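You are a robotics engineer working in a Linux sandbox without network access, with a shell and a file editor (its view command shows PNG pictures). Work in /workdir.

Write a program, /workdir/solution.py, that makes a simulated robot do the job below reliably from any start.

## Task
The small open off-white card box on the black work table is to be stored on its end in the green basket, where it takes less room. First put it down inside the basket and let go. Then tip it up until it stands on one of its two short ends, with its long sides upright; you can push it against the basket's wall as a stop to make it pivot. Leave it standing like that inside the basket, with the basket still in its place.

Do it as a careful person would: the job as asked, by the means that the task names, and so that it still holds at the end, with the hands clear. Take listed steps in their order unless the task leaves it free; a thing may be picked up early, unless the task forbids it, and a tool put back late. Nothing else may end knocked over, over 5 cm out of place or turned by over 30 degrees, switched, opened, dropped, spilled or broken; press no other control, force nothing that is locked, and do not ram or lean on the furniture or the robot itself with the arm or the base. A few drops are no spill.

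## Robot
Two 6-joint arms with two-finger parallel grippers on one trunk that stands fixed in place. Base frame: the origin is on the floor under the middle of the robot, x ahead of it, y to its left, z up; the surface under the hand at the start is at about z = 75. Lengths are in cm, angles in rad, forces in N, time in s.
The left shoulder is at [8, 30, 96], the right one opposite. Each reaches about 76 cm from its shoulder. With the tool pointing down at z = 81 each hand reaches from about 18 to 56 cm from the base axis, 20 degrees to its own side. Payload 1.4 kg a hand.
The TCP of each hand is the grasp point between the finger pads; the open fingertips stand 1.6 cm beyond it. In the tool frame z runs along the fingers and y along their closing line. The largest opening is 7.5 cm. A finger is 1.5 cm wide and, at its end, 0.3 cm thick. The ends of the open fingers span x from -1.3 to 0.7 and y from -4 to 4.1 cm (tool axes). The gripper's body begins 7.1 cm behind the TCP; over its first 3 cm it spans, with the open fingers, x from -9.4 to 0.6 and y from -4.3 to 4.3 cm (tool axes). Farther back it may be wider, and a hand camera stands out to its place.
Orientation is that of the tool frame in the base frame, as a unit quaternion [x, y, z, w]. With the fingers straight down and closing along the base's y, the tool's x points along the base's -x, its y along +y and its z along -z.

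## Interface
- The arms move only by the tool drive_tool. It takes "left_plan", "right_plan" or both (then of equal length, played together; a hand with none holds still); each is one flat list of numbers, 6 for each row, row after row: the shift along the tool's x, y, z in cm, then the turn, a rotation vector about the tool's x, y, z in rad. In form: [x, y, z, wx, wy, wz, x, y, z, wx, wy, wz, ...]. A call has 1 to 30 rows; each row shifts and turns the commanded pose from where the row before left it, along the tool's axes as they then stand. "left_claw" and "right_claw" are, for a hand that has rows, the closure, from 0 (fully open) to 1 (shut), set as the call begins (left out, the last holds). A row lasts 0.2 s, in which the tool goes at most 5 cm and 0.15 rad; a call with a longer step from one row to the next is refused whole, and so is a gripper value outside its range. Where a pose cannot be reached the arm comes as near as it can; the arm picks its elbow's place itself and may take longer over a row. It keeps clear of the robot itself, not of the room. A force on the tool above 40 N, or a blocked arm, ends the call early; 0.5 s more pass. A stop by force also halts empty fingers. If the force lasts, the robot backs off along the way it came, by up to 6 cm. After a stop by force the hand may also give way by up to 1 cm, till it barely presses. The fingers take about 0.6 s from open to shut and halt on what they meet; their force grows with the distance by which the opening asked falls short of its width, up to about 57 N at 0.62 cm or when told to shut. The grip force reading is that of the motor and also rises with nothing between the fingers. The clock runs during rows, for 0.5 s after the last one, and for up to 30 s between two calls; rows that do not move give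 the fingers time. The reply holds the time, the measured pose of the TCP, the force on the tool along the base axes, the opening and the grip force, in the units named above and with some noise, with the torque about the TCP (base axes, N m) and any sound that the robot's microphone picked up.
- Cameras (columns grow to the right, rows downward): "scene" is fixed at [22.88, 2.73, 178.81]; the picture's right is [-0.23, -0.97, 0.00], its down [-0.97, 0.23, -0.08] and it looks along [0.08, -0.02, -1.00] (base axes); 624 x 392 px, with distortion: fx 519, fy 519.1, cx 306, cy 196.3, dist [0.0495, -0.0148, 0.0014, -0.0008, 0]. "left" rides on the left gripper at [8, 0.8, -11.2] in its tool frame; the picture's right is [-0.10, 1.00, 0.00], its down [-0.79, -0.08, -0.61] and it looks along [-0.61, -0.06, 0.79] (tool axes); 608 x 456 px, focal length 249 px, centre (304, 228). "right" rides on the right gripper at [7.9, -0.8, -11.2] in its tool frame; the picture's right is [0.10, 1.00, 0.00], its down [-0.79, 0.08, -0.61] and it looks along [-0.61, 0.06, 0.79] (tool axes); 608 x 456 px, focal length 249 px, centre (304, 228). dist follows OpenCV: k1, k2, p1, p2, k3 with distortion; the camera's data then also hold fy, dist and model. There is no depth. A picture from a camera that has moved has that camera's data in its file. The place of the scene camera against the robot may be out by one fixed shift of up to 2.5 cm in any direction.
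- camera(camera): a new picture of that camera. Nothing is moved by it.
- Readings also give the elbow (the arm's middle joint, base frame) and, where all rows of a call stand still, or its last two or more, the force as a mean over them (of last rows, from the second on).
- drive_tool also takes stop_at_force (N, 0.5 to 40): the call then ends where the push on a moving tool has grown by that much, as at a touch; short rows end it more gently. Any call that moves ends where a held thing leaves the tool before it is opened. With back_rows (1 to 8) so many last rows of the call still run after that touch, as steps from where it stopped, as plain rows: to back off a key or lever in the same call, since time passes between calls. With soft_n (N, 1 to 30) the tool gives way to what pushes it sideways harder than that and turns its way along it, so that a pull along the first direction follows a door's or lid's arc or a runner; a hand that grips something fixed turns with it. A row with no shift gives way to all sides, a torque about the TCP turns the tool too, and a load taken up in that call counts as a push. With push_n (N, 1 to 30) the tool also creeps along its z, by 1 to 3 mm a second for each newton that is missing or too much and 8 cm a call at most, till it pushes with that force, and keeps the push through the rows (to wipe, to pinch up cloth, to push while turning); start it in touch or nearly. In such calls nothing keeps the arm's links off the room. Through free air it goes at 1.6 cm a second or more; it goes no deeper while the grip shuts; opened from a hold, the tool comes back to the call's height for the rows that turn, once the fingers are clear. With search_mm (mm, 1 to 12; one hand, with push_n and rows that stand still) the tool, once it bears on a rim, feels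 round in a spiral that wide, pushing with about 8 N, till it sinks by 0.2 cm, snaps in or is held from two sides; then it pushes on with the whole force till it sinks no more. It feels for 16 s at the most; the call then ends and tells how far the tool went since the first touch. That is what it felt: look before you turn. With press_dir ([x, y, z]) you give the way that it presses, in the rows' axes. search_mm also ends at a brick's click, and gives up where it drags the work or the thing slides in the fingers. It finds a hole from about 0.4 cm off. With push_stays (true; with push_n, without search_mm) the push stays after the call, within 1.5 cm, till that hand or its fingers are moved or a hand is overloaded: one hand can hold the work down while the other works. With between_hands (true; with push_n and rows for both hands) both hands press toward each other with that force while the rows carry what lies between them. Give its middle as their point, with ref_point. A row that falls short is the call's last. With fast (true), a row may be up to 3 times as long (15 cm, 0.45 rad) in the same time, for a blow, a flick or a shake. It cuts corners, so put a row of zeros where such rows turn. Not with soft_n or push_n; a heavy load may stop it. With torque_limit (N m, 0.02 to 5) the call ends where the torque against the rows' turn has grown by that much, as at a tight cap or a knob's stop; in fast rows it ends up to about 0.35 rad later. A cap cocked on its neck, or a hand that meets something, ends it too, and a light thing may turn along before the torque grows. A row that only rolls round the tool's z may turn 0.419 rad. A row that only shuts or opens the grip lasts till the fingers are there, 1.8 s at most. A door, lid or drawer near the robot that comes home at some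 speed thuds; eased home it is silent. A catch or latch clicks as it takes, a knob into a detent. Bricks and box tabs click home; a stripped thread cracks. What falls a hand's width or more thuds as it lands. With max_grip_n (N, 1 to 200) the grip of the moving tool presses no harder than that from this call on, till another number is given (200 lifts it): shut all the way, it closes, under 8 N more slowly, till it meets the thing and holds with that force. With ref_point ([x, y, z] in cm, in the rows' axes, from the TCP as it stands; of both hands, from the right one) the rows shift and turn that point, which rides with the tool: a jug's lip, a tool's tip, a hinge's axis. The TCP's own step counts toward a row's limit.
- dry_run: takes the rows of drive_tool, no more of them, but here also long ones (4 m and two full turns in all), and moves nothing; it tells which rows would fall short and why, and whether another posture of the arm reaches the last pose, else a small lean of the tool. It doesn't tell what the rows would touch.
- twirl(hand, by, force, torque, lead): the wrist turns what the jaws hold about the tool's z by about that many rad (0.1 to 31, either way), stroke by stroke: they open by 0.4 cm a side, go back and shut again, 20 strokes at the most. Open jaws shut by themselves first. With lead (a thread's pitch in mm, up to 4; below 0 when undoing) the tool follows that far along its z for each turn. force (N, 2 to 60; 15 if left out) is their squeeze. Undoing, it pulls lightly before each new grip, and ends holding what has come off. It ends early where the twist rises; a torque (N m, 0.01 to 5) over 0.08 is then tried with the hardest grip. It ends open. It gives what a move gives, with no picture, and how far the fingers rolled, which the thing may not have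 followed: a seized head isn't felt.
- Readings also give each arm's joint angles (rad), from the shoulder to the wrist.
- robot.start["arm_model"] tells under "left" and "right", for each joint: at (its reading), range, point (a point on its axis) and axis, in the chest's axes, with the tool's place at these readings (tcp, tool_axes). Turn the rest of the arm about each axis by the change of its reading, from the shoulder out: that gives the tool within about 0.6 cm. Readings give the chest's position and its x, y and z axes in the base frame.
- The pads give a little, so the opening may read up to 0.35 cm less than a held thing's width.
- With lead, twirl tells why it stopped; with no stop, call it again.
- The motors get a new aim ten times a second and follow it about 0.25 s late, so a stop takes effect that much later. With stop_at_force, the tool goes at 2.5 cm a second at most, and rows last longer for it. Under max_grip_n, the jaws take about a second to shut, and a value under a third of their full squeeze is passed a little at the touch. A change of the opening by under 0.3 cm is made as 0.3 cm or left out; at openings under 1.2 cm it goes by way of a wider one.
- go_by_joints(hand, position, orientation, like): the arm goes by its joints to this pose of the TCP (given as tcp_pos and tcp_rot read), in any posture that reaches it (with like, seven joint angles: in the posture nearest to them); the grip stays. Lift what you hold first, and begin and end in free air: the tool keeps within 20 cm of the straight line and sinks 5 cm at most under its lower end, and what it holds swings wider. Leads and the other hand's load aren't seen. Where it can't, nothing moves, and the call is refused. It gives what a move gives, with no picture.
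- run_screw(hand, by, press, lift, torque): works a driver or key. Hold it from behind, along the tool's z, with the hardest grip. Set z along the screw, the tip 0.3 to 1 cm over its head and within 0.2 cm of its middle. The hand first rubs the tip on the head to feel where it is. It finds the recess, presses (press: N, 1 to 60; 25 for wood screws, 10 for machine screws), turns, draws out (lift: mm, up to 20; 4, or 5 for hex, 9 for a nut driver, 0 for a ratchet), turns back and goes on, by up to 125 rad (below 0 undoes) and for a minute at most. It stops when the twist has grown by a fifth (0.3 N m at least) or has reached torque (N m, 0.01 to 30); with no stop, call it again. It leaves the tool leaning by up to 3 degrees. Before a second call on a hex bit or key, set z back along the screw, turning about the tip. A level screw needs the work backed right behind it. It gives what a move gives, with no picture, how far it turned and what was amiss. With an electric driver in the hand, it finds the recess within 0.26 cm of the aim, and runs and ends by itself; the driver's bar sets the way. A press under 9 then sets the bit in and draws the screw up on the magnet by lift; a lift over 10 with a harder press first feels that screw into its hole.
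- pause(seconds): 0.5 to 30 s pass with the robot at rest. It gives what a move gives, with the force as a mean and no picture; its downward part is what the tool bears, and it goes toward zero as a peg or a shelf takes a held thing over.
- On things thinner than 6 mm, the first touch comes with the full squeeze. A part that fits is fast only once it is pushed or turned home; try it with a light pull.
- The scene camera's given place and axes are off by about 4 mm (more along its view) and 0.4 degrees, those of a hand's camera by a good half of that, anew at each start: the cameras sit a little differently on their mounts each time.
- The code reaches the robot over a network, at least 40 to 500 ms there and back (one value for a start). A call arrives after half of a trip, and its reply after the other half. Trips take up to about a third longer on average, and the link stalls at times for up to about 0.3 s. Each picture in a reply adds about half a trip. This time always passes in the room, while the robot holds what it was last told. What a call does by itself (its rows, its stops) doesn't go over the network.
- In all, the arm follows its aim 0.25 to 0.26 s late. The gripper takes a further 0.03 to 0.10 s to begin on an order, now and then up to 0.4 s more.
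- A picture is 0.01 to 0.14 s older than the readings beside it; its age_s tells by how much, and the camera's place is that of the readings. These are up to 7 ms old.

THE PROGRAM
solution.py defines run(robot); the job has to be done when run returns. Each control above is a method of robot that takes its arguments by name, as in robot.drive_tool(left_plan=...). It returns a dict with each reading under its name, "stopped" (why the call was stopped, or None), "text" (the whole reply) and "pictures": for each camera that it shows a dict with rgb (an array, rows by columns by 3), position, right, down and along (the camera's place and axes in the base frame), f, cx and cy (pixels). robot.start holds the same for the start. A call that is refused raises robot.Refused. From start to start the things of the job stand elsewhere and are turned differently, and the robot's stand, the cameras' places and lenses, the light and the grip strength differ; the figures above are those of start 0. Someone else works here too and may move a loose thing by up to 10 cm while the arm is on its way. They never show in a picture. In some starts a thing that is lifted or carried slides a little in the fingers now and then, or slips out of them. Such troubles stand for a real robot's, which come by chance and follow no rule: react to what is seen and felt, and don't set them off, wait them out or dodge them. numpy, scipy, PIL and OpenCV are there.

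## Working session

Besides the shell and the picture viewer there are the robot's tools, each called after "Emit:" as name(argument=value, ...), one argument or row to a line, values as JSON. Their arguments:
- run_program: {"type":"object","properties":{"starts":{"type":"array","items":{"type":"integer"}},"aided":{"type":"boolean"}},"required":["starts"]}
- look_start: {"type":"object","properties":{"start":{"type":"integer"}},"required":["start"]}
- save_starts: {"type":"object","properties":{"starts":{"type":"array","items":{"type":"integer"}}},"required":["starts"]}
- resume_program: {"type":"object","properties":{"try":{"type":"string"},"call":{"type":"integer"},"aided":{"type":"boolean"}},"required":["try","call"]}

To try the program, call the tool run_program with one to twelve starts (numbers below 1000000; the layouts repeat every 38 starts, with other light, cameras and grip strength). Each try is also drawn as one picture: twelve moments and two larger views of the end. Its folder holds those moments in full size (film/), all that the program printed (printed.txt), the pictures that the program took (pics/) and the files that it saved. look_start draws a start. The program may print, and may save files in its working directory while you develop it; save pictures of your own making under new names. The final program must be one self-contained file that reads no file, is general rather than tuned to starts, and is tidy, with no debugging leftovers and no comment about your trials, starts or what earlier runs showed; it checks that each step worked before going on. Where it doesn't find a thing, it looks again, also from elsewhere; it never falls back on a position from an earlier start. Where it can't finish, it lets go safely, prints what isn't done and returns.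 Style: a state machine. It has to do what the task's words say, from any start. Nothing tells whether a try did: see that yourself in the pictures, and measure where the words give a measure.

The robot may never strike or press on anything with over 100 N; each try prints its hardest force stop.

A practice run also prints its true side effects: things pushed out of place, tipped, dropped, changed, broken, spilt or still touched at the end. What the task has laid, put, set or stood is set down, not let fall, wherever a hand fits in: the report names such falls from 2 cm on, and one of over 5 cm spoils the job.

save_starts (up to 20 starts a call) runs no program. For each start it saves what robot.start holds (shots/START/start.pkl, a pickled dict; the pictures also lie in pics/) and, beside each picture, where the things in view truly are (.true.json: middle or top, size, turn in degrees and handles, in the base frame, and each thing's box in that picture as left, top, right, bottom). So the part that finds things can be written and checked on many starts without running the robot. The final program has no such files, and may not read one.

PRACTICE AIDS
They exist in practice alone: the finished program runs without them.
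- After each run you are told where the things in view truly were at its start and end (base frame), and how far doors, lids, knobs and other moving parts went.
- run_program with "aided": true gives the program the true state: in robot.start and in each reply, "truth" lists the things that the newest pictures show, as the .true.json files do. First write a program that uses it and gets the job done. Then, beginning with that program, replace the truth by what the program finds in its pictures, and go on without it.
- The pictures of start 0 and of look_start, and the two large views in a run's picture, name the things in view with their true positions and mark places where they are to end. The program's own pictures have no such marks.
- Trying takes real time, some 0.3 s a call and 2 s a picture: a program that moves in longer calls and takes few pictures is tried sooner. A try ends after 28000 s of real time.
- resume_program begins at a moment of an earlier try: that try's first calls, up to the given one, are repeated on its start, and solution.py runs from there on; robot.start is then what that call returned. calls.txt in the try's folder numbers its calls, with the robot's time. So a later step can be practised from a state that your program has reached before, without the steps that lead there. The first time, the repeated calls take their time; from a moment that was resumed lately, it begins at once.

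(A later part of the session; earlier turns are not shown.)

Emit:
resume_program(
  try="037_start249",
  call=2,
)

```text
start 249: the program ran to its end; ended at 118 s after 65 calls; force stops 0; side effects: none; picture: runs/040_start249/film.png
truly, at the start (base frame, cm): small white box middle [31.1, 14.1, 76.7], turned -151.0 degrees; green basket top [44.0, -12.0, 75.4], turned -180.0 degrees; green basket middle [44.0, -12.0, 78.0], turned -180.0 degrees; bench scale tare button middle [58.4, -13.5, 76.9], slid to -0.0 (shut 0.0, open 0.2); finished cord lock middle [56.4, -27.6, 75.4], turned -134.0 degrees; finished cord lock middle [57.8, -30.8, 75.4], turned -51.0 degrees; finished cord lock middle [59.6, -28.4, 75.4], turned 119.0 degrees; lid middle [64.0, 12.0, 80.9], turned -180.0 degrees; finished cord lock middle [60.9, -31.8, 75.4], turned 81.0 degrees; parts scoop middle [64.8, -21.2, 77.1], turned -180.0 degrees; finished cord lock middle [63.5, -29.4, 75.4], turned -86.0 degrees; lidded box middle [64.0, 12.0, 78.0], turned -180.0 degrees
truly, at the end (base frame, cm): small white box middle [44.7, -14.2, 79.6], turned -173.0 degrees; green basket top [44.5, -12.5, 75.4], turned 180.0 degrees; green basket middle [44.5, -12.5, 78.0], turned 180.0 degrees; cord lock button middle [57.3, -31.2, 75.4], slid to -0.0 (shut 0.0, open 0.4)
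truly, parts that move: bench scale tare button slides from 0 (shut) to 2 (open) mm: -0 at the start, -0 to -0 on the way, -0 at the end; cord lock button slides from 0 (shut) to 4 (open) mm: -0 at the start, -0 to -0 on the way, -0 at the end
Done: the box stands on its end in the basket.
```

```bash
cd /workdir; cp solution.py dev/final_v3.py; cat runs/040_start249/printed.txt; cut -c1-60 runs/040_start249/calls.txt | head -30
```

```text
Done: the box stands on its end in the basket.
1 4.0 s drive_tool
2 7.1 s drive_tool
3 7.2 s camera
4 16.3 s drive_tool
5 17.5 s drive_tool
6 17.5 s camera
7 19.6 s drive_tool
8 19.6 s camera
9 21.9 s drive_tool
10 28.6 s drive_tool
11 30.0 s drive_tool
12 33.1 s drive_tool
13 33.2 s camera
14 35.1 s drive_tool
15 35.1 s camera
16 36.7 s drive_tool
17 38.5 s drive_tool
18 42.6 s drive_tool
19 45.2 s drive_tool
20 49.6 s drive_tool
21 49.6 s camera
22 49.9 s camera
23 51.4 s drive_tool
24 52.1 s drive_tool
25 54.5 s drive_tool
26 55.2 s drive_tool
27 56.2 s drive_tool
28 57.2 s drive_tool
29 58.1 s drive_tool
30 59.1 s drive_tool
```

View /workdir/runs/040_start249/film.png

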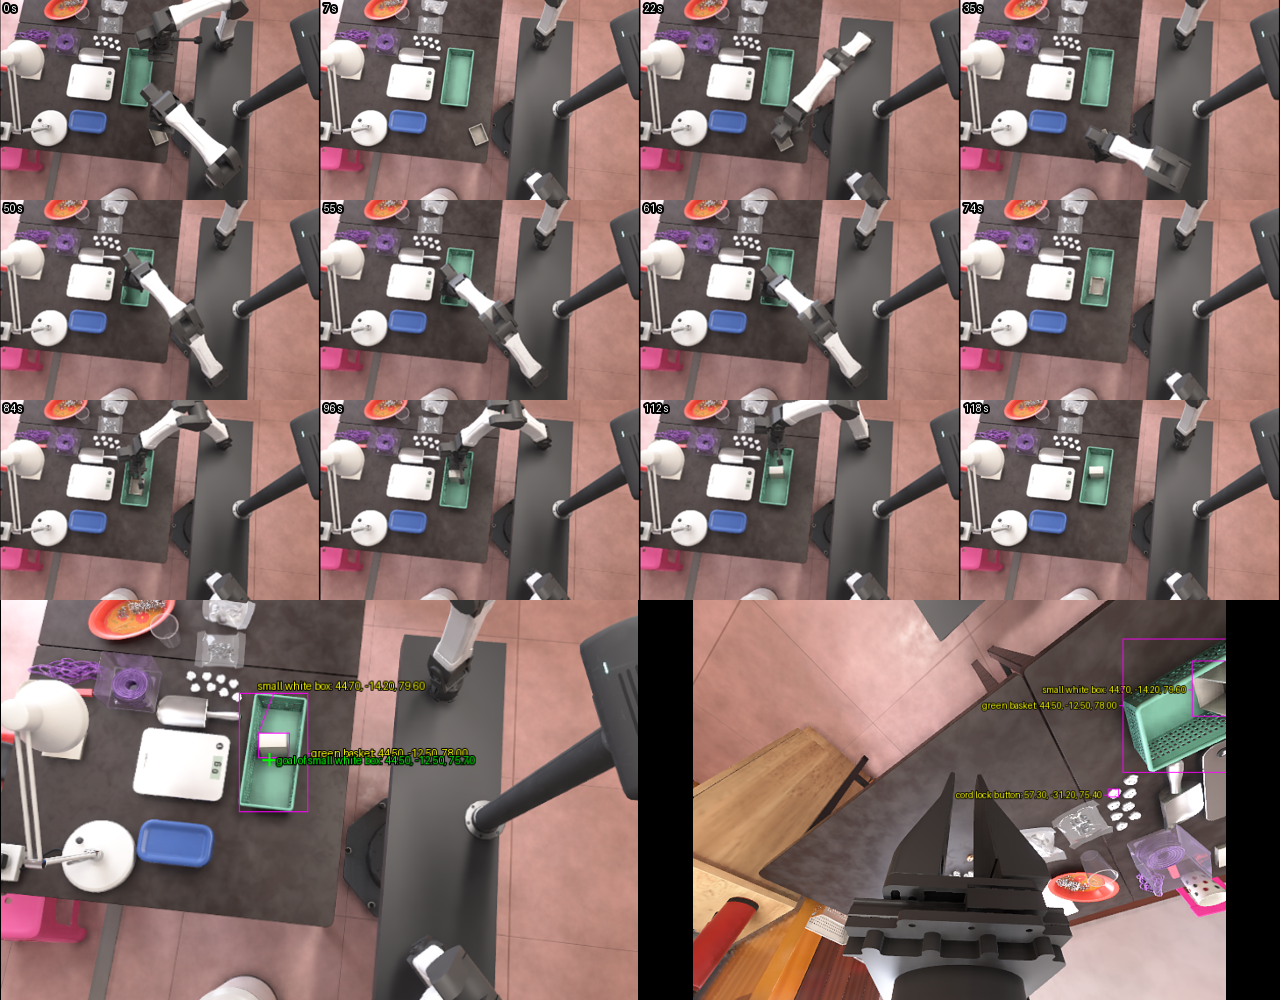

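Emit:
run_program(
  starts=[264,265,266,267,268,269,270,271,272,273,274,275],
)

```text
start 264: the program ran to its end; ended at 114 s after 68 calls; force stops 0; side effects: none; picture: runs/041_start264/film.png
truly, at the start (base frame, cm): small white box middle [41.1, 14.2, 76.7], turned 154.0 degrees; green basket top [43.5, -11.6, 75.4], turned -163.0 degrees; green basket middle [43.5, -11.6, 78.0], turned -163.0 degrees; cord lock button middle [60.9, -22.1, 75.4], slid to -0.0 (shut 0.0, open 0.4); bench scale tare button middle [63.4, -8.5, 76.9], slid to -0.0 (shut 0.0, open 0.2); finished cord lock middle [61.4, -22.6, 75.4], turned -134.0 degrees; cord lock button middle [62.3, -26.2, 75.4], slid to -0.0 (shut 0.0, open 0.4); finished cord lock middle [62.8, -25.8, 75.4], turned -51.0 degrees; finished cord lock middle [64.6, -23.4, 75.4], turned 119.0 degrees; cord lock button middle [65.2, -23.1, 75.4], slid to -0.0 (shut 0.0, open 0.4)
truly, at the end (base frame, cm): small white box middle [44.1, -11.2, 79.6], turned -165.0 degrees; green basket top [44.1, -11.4, 75.4], turned -163.0 degrees; green basket middle [44.1, -11.4, 78.0], turned -163.0 degrees
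truly, parts that move: cord lock button slides from 0 (shut) to 4 (open) mm: -0 at the start, -0 to -0 on the way, -0 at the end; bench scale tare button slides from 0 (shut) to 2 (open) mm: -0 at the start, -0 to -0 on the way, -0 at the end
approach: the box is not where it was
Done: the box stands on its end in the basket.

start 265: the program ran to its end; ended at 99 s after 56 calls; force stops 0; side effects: none; picture: runs/041_start265/film.png
truly, at the start (base frame, cm): small white box middle [35.2, 10.3, 76.7], turned 59.0 degrees; green basket top [37.2, -17.3, 75.4], turned 177.0 degrees; green basket middle [37.2, -17.3, 78.0], turned 177.0 degrees; cord lock button middle [55.9, -27.1, 75.4], slid to -0.0 (shut 0.0, open 0.4); finished cord lock middle [56.4, -27.6, 75.4], turned -134.0 degrees; cord lock button middle [57.3, -31.3, 75.4], slid to -0.0 (shut 0.0, open 0.4); finished cord lock middle [57.8, -30.8, 75.4], turned -51.0 degrees; finished cord lock middle [59.6, -28.4, 75.4], turned 119.0 degrees; cord lock button middle [60.2, -28.1, 75.4], slid to -0.0 (shut 0.0, open 0.4); bench scale tare button middle [58.4, -13.5, 76.9], slid to -0.0 (shut 0.0, open 0.2); finished cord lock middle [60.8, -31.9, 75.4], turned 81.0 degrees; cord lock button middle [61.5, -32.0, 75.4], slid to -0.0 (shut 0.0, open 0.4); cord lock button middle [62.8, -29.4, 75.4], slid to -0.0 (shut 0.0, open 0.4); finished cord lock middle [63.5, -29.4, 75.4], turned -86.0 degrees; spring stock bag middle [62.2, -39.5, 76.1]; finished cord lock middle [64.6, -32.1, 75.4], turned 70.0 degrees
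truly, at the end (base frame, cm): small white box middle [38.0, -15.3, 79.6], turned -1.0 degrees; green basket top [37.5, -17.3, 75.4], turned 177.0 degrees; green basket middle [37.5, -17.3, 78.0], turned 177.0 degrees
truly, parts that move: cord lock button slides from 0 (shut) to 4 (open) mm: -0 at the start, -0 to -0 on the way, -0 at the end; bench scale tare button slides from 0 (shut) to 2 (open) mm: -0 at the start, -0 to -0 on the way, -0 at the end
Done: the box stands on its end in the basket.

start 266: the program ran to its end; ended at 108 s after 59 calls; force stops 0; side effects: none; picture: runs/041_start266/film.png
truly, at the start (base frame, cm): small white box middle [33.5, -1.9, 76.7], turned 22.0 degrees; green basket top [39.4, -26.3, 75.4], turned 168.0 degrees; green basket middle [39.4, -26.3, 78.0], turned 168.0 degrees; cord lock button middle [55.9, -32.1, 75.4], slid to -0.0 (shut 0.0, open 0.4); finished cord lock middle [56.4, -32.6, 75.4], turned -134.0 degrees; cord lock button middle [57.3, -36.2, 75.4], slid to -0.0 (shut 0.0, open 0.4); finished cord lock middle [57.8, -35.8, 75.4], turned -51.0 degrees; bench scale tare button middle [58.4, -18.5, 76.9], slid to -0.0 (shut 0.0, open 0.2); finished cord lock middle [59.6, -33.4, 75.4], turned 119.0 degrees; cord lock button middle [60.2, -33.1, 75.4], slid to -0.0 (shut 0.0, open 0.4); finished cord lock middle [60.9, -36.8, 75.4], turned 81.0 degrees; cord lock button middle [61.5, -36.9, 75.4], slid to -0.0 (shut 0.0, open 0.4); lid middle [64.0, 7.0, 80.9], turned -180.0 degrees
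truly, at the end (base frame, cm): small white box middle [39.5, -28.9, 79.6], turned -11.0 degrees; green basket top [39.5, -26.5, 75.4], turned 168.0 degrees; green basket middle [39.5, -26.5, 78.0], turned 168.0 degrees; cord lock button middle [57.3, -36.2, 75.4], slid to -0.0 (shut 0.0, open 0.4); cord lock button middle [55.9, -32.1, 75.4], slid to -0.0 (shut 0.0, open 0.4); finished cord lock middle [56.4, -32.6, 75.4], turned -134.0 degrees; finished cord lock middle [57.8, -35.8, 75.4], turned -51.0 degrees
truly, parts that move: cord lock button slides from 0 (shut) to 4 (open) mm: -0 at the start, -0 to -0 on the way, -0 at the end; bench scale tare button slides from 0 (shut) to 2 (open) mm: -0 at the start, -0 to -0 on the way, -0 at the end
Done: the box stands on its end in the basket.

start 267: the program ran to its end; ended at 108 s after 63 calls; force stops 0; side effects: none; picture: runs/041_start267/film.png
truly, at the start (base frame, cm): small white box middle [48.8, 9.9, 76.7], turned -123.0 degrees; green basket top [42.6, -10.7, 75.4], turned -80.0 degrees; green basket middle [42.6, -10.7, 78.0], turned -80.0 degrees; bench scale tare button middle [63.4, -18.5, 76.9], slid to -0.0 (shut 0.0, open 0.2); cord lock button middle [60.9, -32.1, 75.4], slid to -0.0 (shut 0.0, open 0.4); finished cord lock middle [61.4, -32.6, 75.4], turned -134.0 degrees
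truly, at the end (base frame, cm): small white box middle [38.7, -11.9, 79.6], turned -72.0 degrees; green basket top [42.3, -10.6, 75.4], turned -79.0 degrees; green basket middle [42.3, -10.6, 78.0], turned -79.0 degrees
truly, parts that move: bench scale tare button slides from 0 (shut) to 2 (open) mm: -0 at the start, -0 to -0 on the way, -0 at the end; cord lock button slides from 0 (shut) to 4 (open) mm: -0 at the start, -0 to -0 on the way, -0 at the end
Done: the box stands on its end in the basket.

start 268: the program ran to its end; ended at 104 s after 61 calls; force stops 0; side effects: none; picture: runs/041_start268/film.png
truly, at the start (base frame, cm): small white box middle [49.5, 23.1, 76.7], turned -12.0 degrees; green basket top [39.4, -11.1, 75.4], turned -21.0 degrees; green basket middle [39.4, -11.1, 78.0], turned -21.0 degrees; bench scale tare button middle [58.4, -13.5, 76.9], slid to -0.0 (shut 0.0, open 0.2); cord lock button middle [55.9, -27.1, 75.4], slid to -0.0 (shut 0.0, open 0.4); finished cord lock middle [56.4, -27.6, 75.4], turned -134.0 degrees; cord lock button middle [57.3, -31.2, 75.4], slid to -0.0 (shut 0.0, open 0.4); finished cord lock middle [57.8, -30.8, 75.4], turned -51.0 degrees; finished cord lock middle [59.6, -28.4, 75.4], turned 119.0 degrees; parts scoop middle [64.8, -21.2, 77.1], turned -180.0 degrees; finished cord lock middle [60.9, -31.8, 75.4], turned 81.0 degrees; bench scale middle [67.0, -8.0, 75.9], turned -90.0 degrees; cord lock button middle [62.8, -29.4, 75.4], slid to -0.0 (shut 0.0, open 0.4); finished cord lock middle [63.5, -29.4, 75.4], turned -86.0 degrees
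truly, at the end (base frame, cm): small white box middle [39.5, -11.3, 79.6], turned -19.0 degrees; green basket top [39.5, -11.2, 75.4], turned -21.0 degrees; green basket middle [39.5, -11.2, 78.0], turned -21.0 degrees
truly, parts that move: bench scale tare button slides from 0 (shut) to 2 (open) mm: -0 at the start, -0 to -0 on the way, -0 at the end; cord lock button slides from 0 (shut) to 4 (open) mm: -0 at the start, -0 to -0 on the way, -0 at the end; work lamp switch slides from 0 (shut) to 2 (open) mm: -0 at the start, -0 to -0 on the way, -0 at the end
Done: the box stands on its end in the basket.

start 269: the program ran to its end; ended at 149 s after 83 calls; force stops 0; side effects: none; picture: runs/041_start269/film.png
truly, at the start (base frame, cm): small white box middle [46.0, 16.3, 76.7], turned 10.0 degrees; green basket top [47.3, -21.6, 75.4], turned 18.0 degrees; green basket middle [47.3, -21.6, 78.0], turned 18.0 degrees; cord lock button middle [60.9, -22.1, 75.4], slid to -0.0 (shut 0.0, open 0.4); finished cord lock middle [61.4, -22.6, 75.4], turned -134.0 degrees; cord lock button middle [62.3, -26.3, 75.4], slid to -0.0 (shut 0.0, open 0.4); finished cord lock middle [62.8, -25.8, 75.4], turned -51.0 degrees; finished cord lock middle [64.6, -23.4, 75.4], turned 119.0 degrees; cord lock button middle [65.2, -23.1, 75.4], slid to -0.0 (shut 0.0, open 0.4); bench scale tare button middle [63.4, -8.5, 76.9], slid to -0.0 (shut 0.0, open 0.2); finished cord lock middle [65.8, -26.9, 75.4], turned 81.0 degrees; cord lock button middle [66.5, -27.0, 75.4], slid to -0.0 (shut 0.0, open 0.4); cord lock button middle [67.8, -24.4, 75.4], slid to -0.0 (shut 0.0, open 0.4); finished cord lock middle [68.5, -24.4, 75.4], turned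 -86.0 degrees; spring stock bag middle [67.2, -34.5, 76.1]; finished cord lock middle [69.6, -27.1, 75.4], turned 70.0 degrees
truly, at the end (base frame, cm): small white box middle [47.4, -19.8, 79.6], turned -159.0 degrees; green basket top [47.7, -21.9, 75.4], turned 18.0 degrees; green basket middle [47.7, -21.9, 78.0], turned 18.0 degrees
truly, parts that move: cord lock button slides from 0 (shut) to 4 (open) mm: -0 at the start, -0 to -0 on the way, -0 at the end; bench scale tare button slides from 0 (shut) to 2 (open) mm: -0 at the start, -0 to -0 on the way, -0 at the end
Done: the box stands on its end in the basket.

start 270: the program ran to its end; ended at 101 s after 60 calls; force stops 0; side effects: none; picture: runs/041_start270/film.png
truly, at the start (base frame, cm): small white box middle [35.8, 8.6, 76.7], turned 95.0 degrees; green basket top [38.8, -17.8, 75.4], turned 29.0 degrees; green basket middle [38.8, -17.8, 78.0], turned 29.0 degrees; cord lock button middle [55.9, -27.1, 75.4], slid to -0.0 (shut 0.0, open 0.4); finished cord lock middle [56.4, -27.6, 75.4], turned -134.0 degrees; cord lock button middle [57.3, -31.3, 75.4], slid to -0.0 (shut 0.0, open 0.4); finished cord lock middle [57.8, -30.8, 75.4], turned -51.0 degrees; finished cord lock middle [59.6, -28.4, 75.4], turned 119.0 degrees; finished cord lock middle [60.8, -31.9, 75.4], turned 81.0 degrees; bench scale tare button middle [58.4, -13.5, 76.9], slid to -0.0 (shut 0.0, open 0.2); spring stock bag middle [62.2, -39.5, 76.1]; finished cord lock middle [63.5, -29.4, 75.4], turned -86.0 degrees; finished cord lock middle [64.6, -32.1, 75.4], turned 70.0 degrees; parts scoop middle [64.8, -21.2, 77.1], turned 180.0 degrees; lid middle [64.0, 12.0, 80.9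], turned -180.0 degrees; finished cord lock middle [67.1, -28.6, 75.4], turned 19.0 degrees
truly, at the end (base frame, cm): small white box middle [38.4, -15.2, 79.6], turned 31.0 degrees; green basket top [39.3, -16.9, 75.4], turned 29.0 degrees; green basket middle [39.3, -16.9, 78.0], turned 29.0 degrees
truly, parts that move: cord lock button slides from 0 (shut) to 4 (open) mm: -0 at the start, -0 to -0 on the way, -0 at the end; bench scale tare button slides from 0 (shut) to 2 (open) mm: -0 at the start, -0 to -0 on the way, -0 at the end
Done: the box stands on its end in the basket.

start 271: the program ran to its end; ended at 99 s after 60 calls; force stops 0; side effects: none; picture: runs/041_start271/film.png
truly, at the start (base frame, cm): small white box middle [49.9, 16.2, 76.7], turned 179.0 degrees; green basket top [36.1, -18.9, 75.4], turned -135.0 degrees; green basket middle [36.1, -18.9, 78.0], turned -135.0 degrees; bench scale tare button middle [58.4, -18.5, 76.9], slid to -0.0 (shut 0.0, open 0.2); cord lock button middle [55.9, -32.1, 75.4], slid to -0.0 (shut 0.0, open 0.4); finished cord lock middle [56.4, -32.6, 75.4], turned -134.0 degrees; cord lock button middle [57.3, -36.2, 75.4], slid to -0.0 (shut 0.0, open 0.4); finished cord lock middle [57.8, -35.8, 75.4], turned -51.0 degrees; finished cord lock middle [59.6, -33.4, 75.4], turned 119.0 degrees; cord lock button middle [60.2, -33.1, 75.4], slid to -0.0 (shut 0.0, open 0.4); parts scoop middle [64.8, -26.2, 77.1], turned -180.0 degrees
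truly, at the end (base frame, cm): small white box middle [36.0, -19.2, 79.6], turned 44.0 degrees; green basket top [35.2, -18.0, 75.4], turned -135.0 degrees; green basket middle [35.2, -18.0, 78.0], turned -135.0 degrees; cord lock button middle [57.3, -36.2, 75.4], slid to -0.0 (shut 0.0, open 0.4); cord lock button middle [55.9, -32.1, 75.4], slid to -0.0 (shut 0.0, open 0.4); finished cord lock middle [56.4, -32.6, 75.4], turned -134.0 degrees; finished cord lock middle [57.8, -35.8, 75.4], turned -51.0 degrees; finished cord lock middle [59.6, -33.4, 75.4], turned 119.0 degrees; spring stock bag middle [62.2, -44.5, 76.1]; finished cord lock middle [60.9, -36.8, 75.4], turned 81.0 degrees
truly, parts that move: bench scale tare button slides from 0 (shut) to 2 (open) mm: -0 at the start, -0 to -0 on the way, -0 at the end; cord lock button slides from 0 (shut) to 4 (open) mm: -0 at the start, -0 to -0 on the way, -0 at the end
Done: the box stands on its end in the basket.

start 272: the program ran to its end; ended at 103 s after 65 calls; force stops 0; side effects: none; picture: runs/041_start272/film.png
truly, at the start (base frame, cm): small white box middle [42.6, 11.6, 76.7], turned 63.0 degrees; green basket top [34.3, -12.1, 75.4], turned -170.0 degrees; green basket middle [34.3, -12.1, 78.0], turned -170.0 degrees; bench scale tare button middle [58.4, -13.5, 76.9], slid to -0.0 (shut 0.0, open 0.2); cord lock button middle [55.9, -27.1, 75.4], slid to -0.0 (shut 0.0, open 0.4); finished cord lock middle [56.4, -27.6, 75.4], turned -134.0 degrees; finished cord lock middle [57.8, -30.8, 75.4], turned -51.0 degrees; finished cord lock middle [59.6, -28.4, 75.4], turned 119.0 degrees; finished cord lock middle [60.9, -31.8, 75.4], turned 81.0 degrees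; cord lock button middle [62.8, -29.4, 75.4], slid to -0.0 (shut 0.0, open 0.4); parts scoop middle [64.8, -21.2, 77.1], turned -180.0 degrees; finished cord lock middle [63.5, -29.4, 75.4], turned -86.0 degrees
truly, at the end (base frame, cm): small white box middle [35.3, -13.8, 79.6], turned 11.0 degrees; green basket top [34.2, -11.6, 75.4], turned -170.0 degrees; green basket middle [34.2, -11.6, 78.0], turned -170.0 degrees
truly, parts that move: bench scale tare button slides from 0 (shut) to 2 (open) mm: -0 at the start, -0 to -0 on the way, -0 at the end; cord lock button slides from 0 (shut) to 4 (open) mm: -0 at the start, -0 to -0 on the way, -0 at the end
Done: the box stands on its end in the basket.

start 273: the program ran to its end; ended at 110 s after 60 calls; force stops 0; side effects: none; picture: runs/041_start273/film.png
truly, at the start (base frame, cm): small white box middle [34.6, 25.7, 76.7], turned 29.0 degrees; green basket top [38.0, -6.9, 75.4], turned 166.0 degrees; green basket middle [38.0, -6.9, 78.0], turned 166.0 degrees; bench scale tare button middle [58.4, -8.5, 76.9], slid to -0.0 (shut 0.0, open 0.2); cord lock button middle [55.9, -22.1, 75.4], slid to -0.0 (shut 0.0, open 0.4); finished cord lock middle [56.4, -22.6, 75.4], turned -134.0 degrees; cord lock button middle [57.3, -26.2, 75.4], slid to -0.0 (shut 0.0, open 0.4); finished cord lock middle [57.8, -25.8, 75.4], turned -51.0 degrees; finished cord lock middle [59.6, -23.4, 75.4], turned 119.0 degrees; cord lock button middle [60.2, -23.1, 75.4], slid to -0.0 (shut 0.0, open 0.4)
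truly, at the end (base frame, cm): small white box middle [38.2, -6.9, 79.6], turned -11.0 degrees; green basket top [38.2, -7.5, 75.4], turned 166.0 degrees; green basket middle [38.2, -7.5, 78.0], turned 166.0 degrees; scorched reject shell middle [56.5, -62.0, 75.4], turned 125.0 degrees
truly, parts that move: bench scale tare button slides from 0 (shut) to 2 (open) mm: -0 at the start, -0 to -0 on the way, -0 at the end; cord lock button slides from 0 (shut) to 4 (open) mm: -0 at the start, -0 to -0 on the way, -0 at the end
Done: the box stands on its end in the basket.

start 274: the program ran to its end; ended at 111 s after 67 calls; force stops 0; side effects: none; picture: runs/041_start274/film.png
truly, at the start (base frame, cm): small white box middle [52.1, 17.2, 76.7], turned -160.0 degrees; green basket top [39.1, -12.0, 75.4], turned 167.0 degrees; green basket middle [39.1, -12.0, 78.0], turned 167.0 degrees; cord lock button middle [60.9, -22.1, 75.4], slid to -0.0 (shut 0.0, open 0.4); finished cord lock middle [61.4, -22.6, 75.4], turned -134.0 degrees; cord lock button middle [62.3, -26.2, 75.4], slid to -0.0 (shut 0.0, open 0.4); bench scale tare button middle [63.4, -8.5, 76.9], slid to -0.0 (shut 0.0, open 0.2); finished cord lock middle [62.8, -25.8, 75.4], turned -51.0 degrees; finished cord lock middle [64.6, -23.4, 75.4], turned 119.0 degrees; cord lock button middle [65.2, -23.1, 75.4], slid to -0.0 (shut 0.0, open 0.4)
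truly, at the end (base frame, cm): small white box middle [39.4, -10.2, 79.6], turned 171.0 degrees; green basket top [39.5, -12.3, 75.4], turned 167.0 degrees; green basket middle [39.5, -12.3, 78.0], turned 167.0 degrees
truly, parts that move: cord lock button slides from 0 (shut) to 4 (open) mm: -0 at the start, -0 to -0 on the way, -0 at the end; bench scale tare button slides from 0 (shut) to 2 (open) mm: -0 at the start, -0 to -0 on the way, -0 at the end
Done: the box stands on its end in the basket.

start 275: the program ran to its end; ended at 104 s after 62 calls; force stops 0; side effects: none; picture: runs/041_start275/film.png
truly, at the start (base frame, cm): small white box middle [54.2, 11.9, 76.7], turned -54.0 degrees; green basket top [42.0, -15.9, 75.4], turned -130.0 degrees; green basket middle [42.0, -15.9, 78.0], turned -130.0 degrees; cord lock button middle [60.9, -27.1, 75.4], slid to -0.0 (shut 0.0, open 0.4); bench scale tare button middle [63.4, -13.5, 76.9], slid to -0.0 (shut 0.0, open 0.2)
truly, at the end (base frame, cm): small white box middle [41.8, -15.4, 79.6], turned -130.0 degrees; green basket top [42.3, -15.7, 75.4], turned -130.0 degrees; green basket middle [42.3, -15.7, 78.0], turned -130.0 degrees
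truly, parts that move: cord lock button slides from 0 (shut) to 4 (open) mm: -0 at the start, -0 to -0 on the way, -0 at the end; bench scale tare button slides from 0 (shut) to 2 (open) mm: -0 at the start, -0 to -0 on the way, -0 at the end; work lamp switch slides from 0 (shut) to 2 (open) mm: -0 at the start, -0 to -0 on the way, -0 at the end
Done: the box stands on its end in the basket.
```

View /workdir/runs/041_start264/film.png

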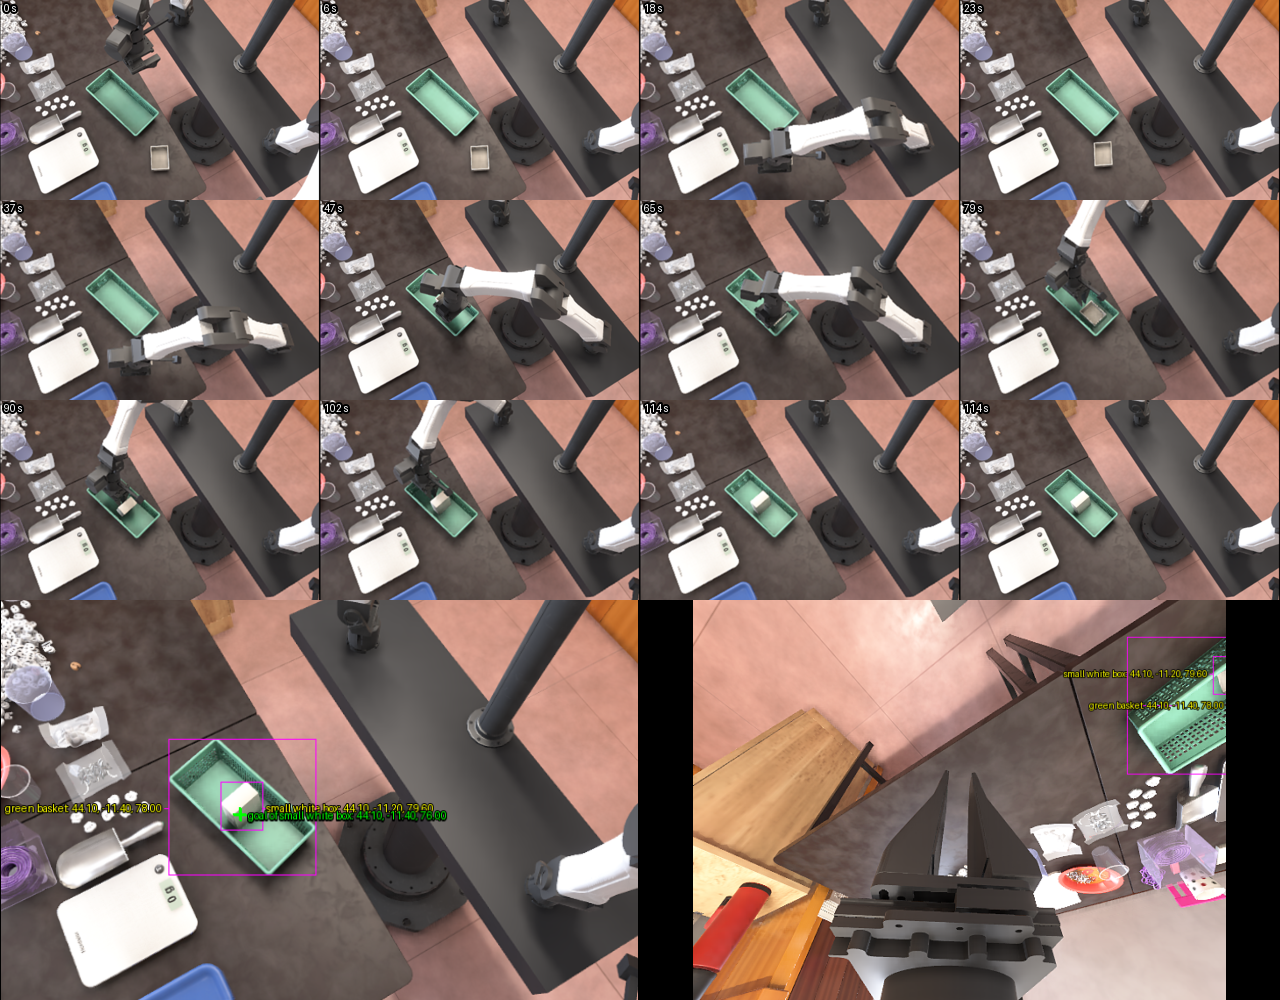

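```bash
cd /workdir; python3 - <<'E'
import glob
from PIL import Image, ImageDraw
W=Image.new('RGB',(4*400,3*251))
for k,d in enumerate(sorted(glob.glob('runs/041_start*'))):
    f=sorted(glob.glob(d+'/pics/*_scene.png'))[-1]
    i=Image.open(f).convert('RGB').resize((400,251),Image.LANCZOS); ImageDraw.Draw(i).text((4,4),d[-3:],fill='yellow'); W.paste(i,((k%4)*400,(k//4)*251))
W.save('dev/ends041.png')
E
md5sum solution.py runs/041_start275/solution.py; grep -nE "open\(|truth|pickle|DEBUG" solution.py
```

```text
72a9b19c05007c275b90a753e28fec2e  solution.py
72a9b19c05007c275b90a753e28fec2e  runs/041_start275/solution.py
```

View /workdir/dev/ends041.png

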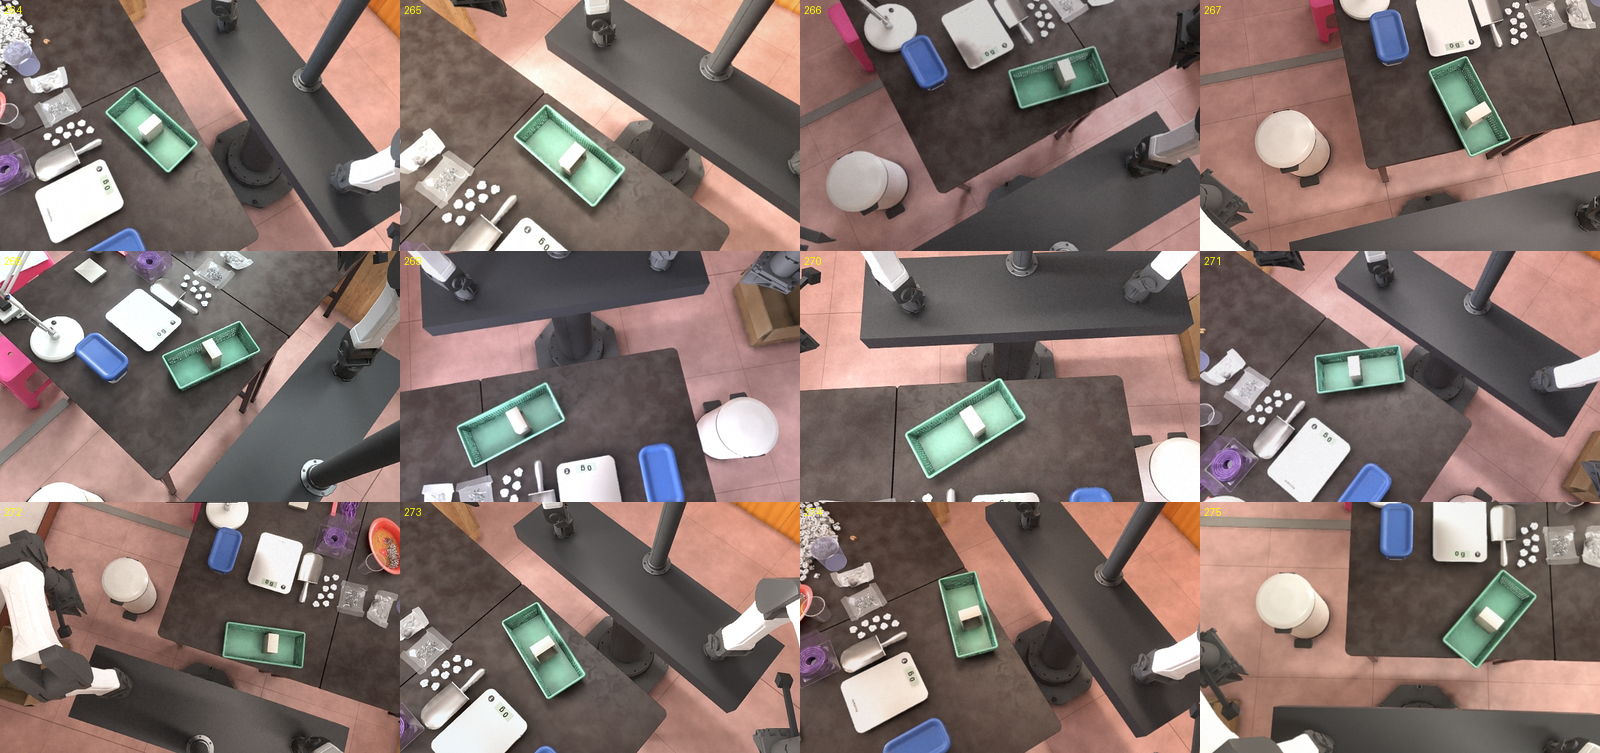

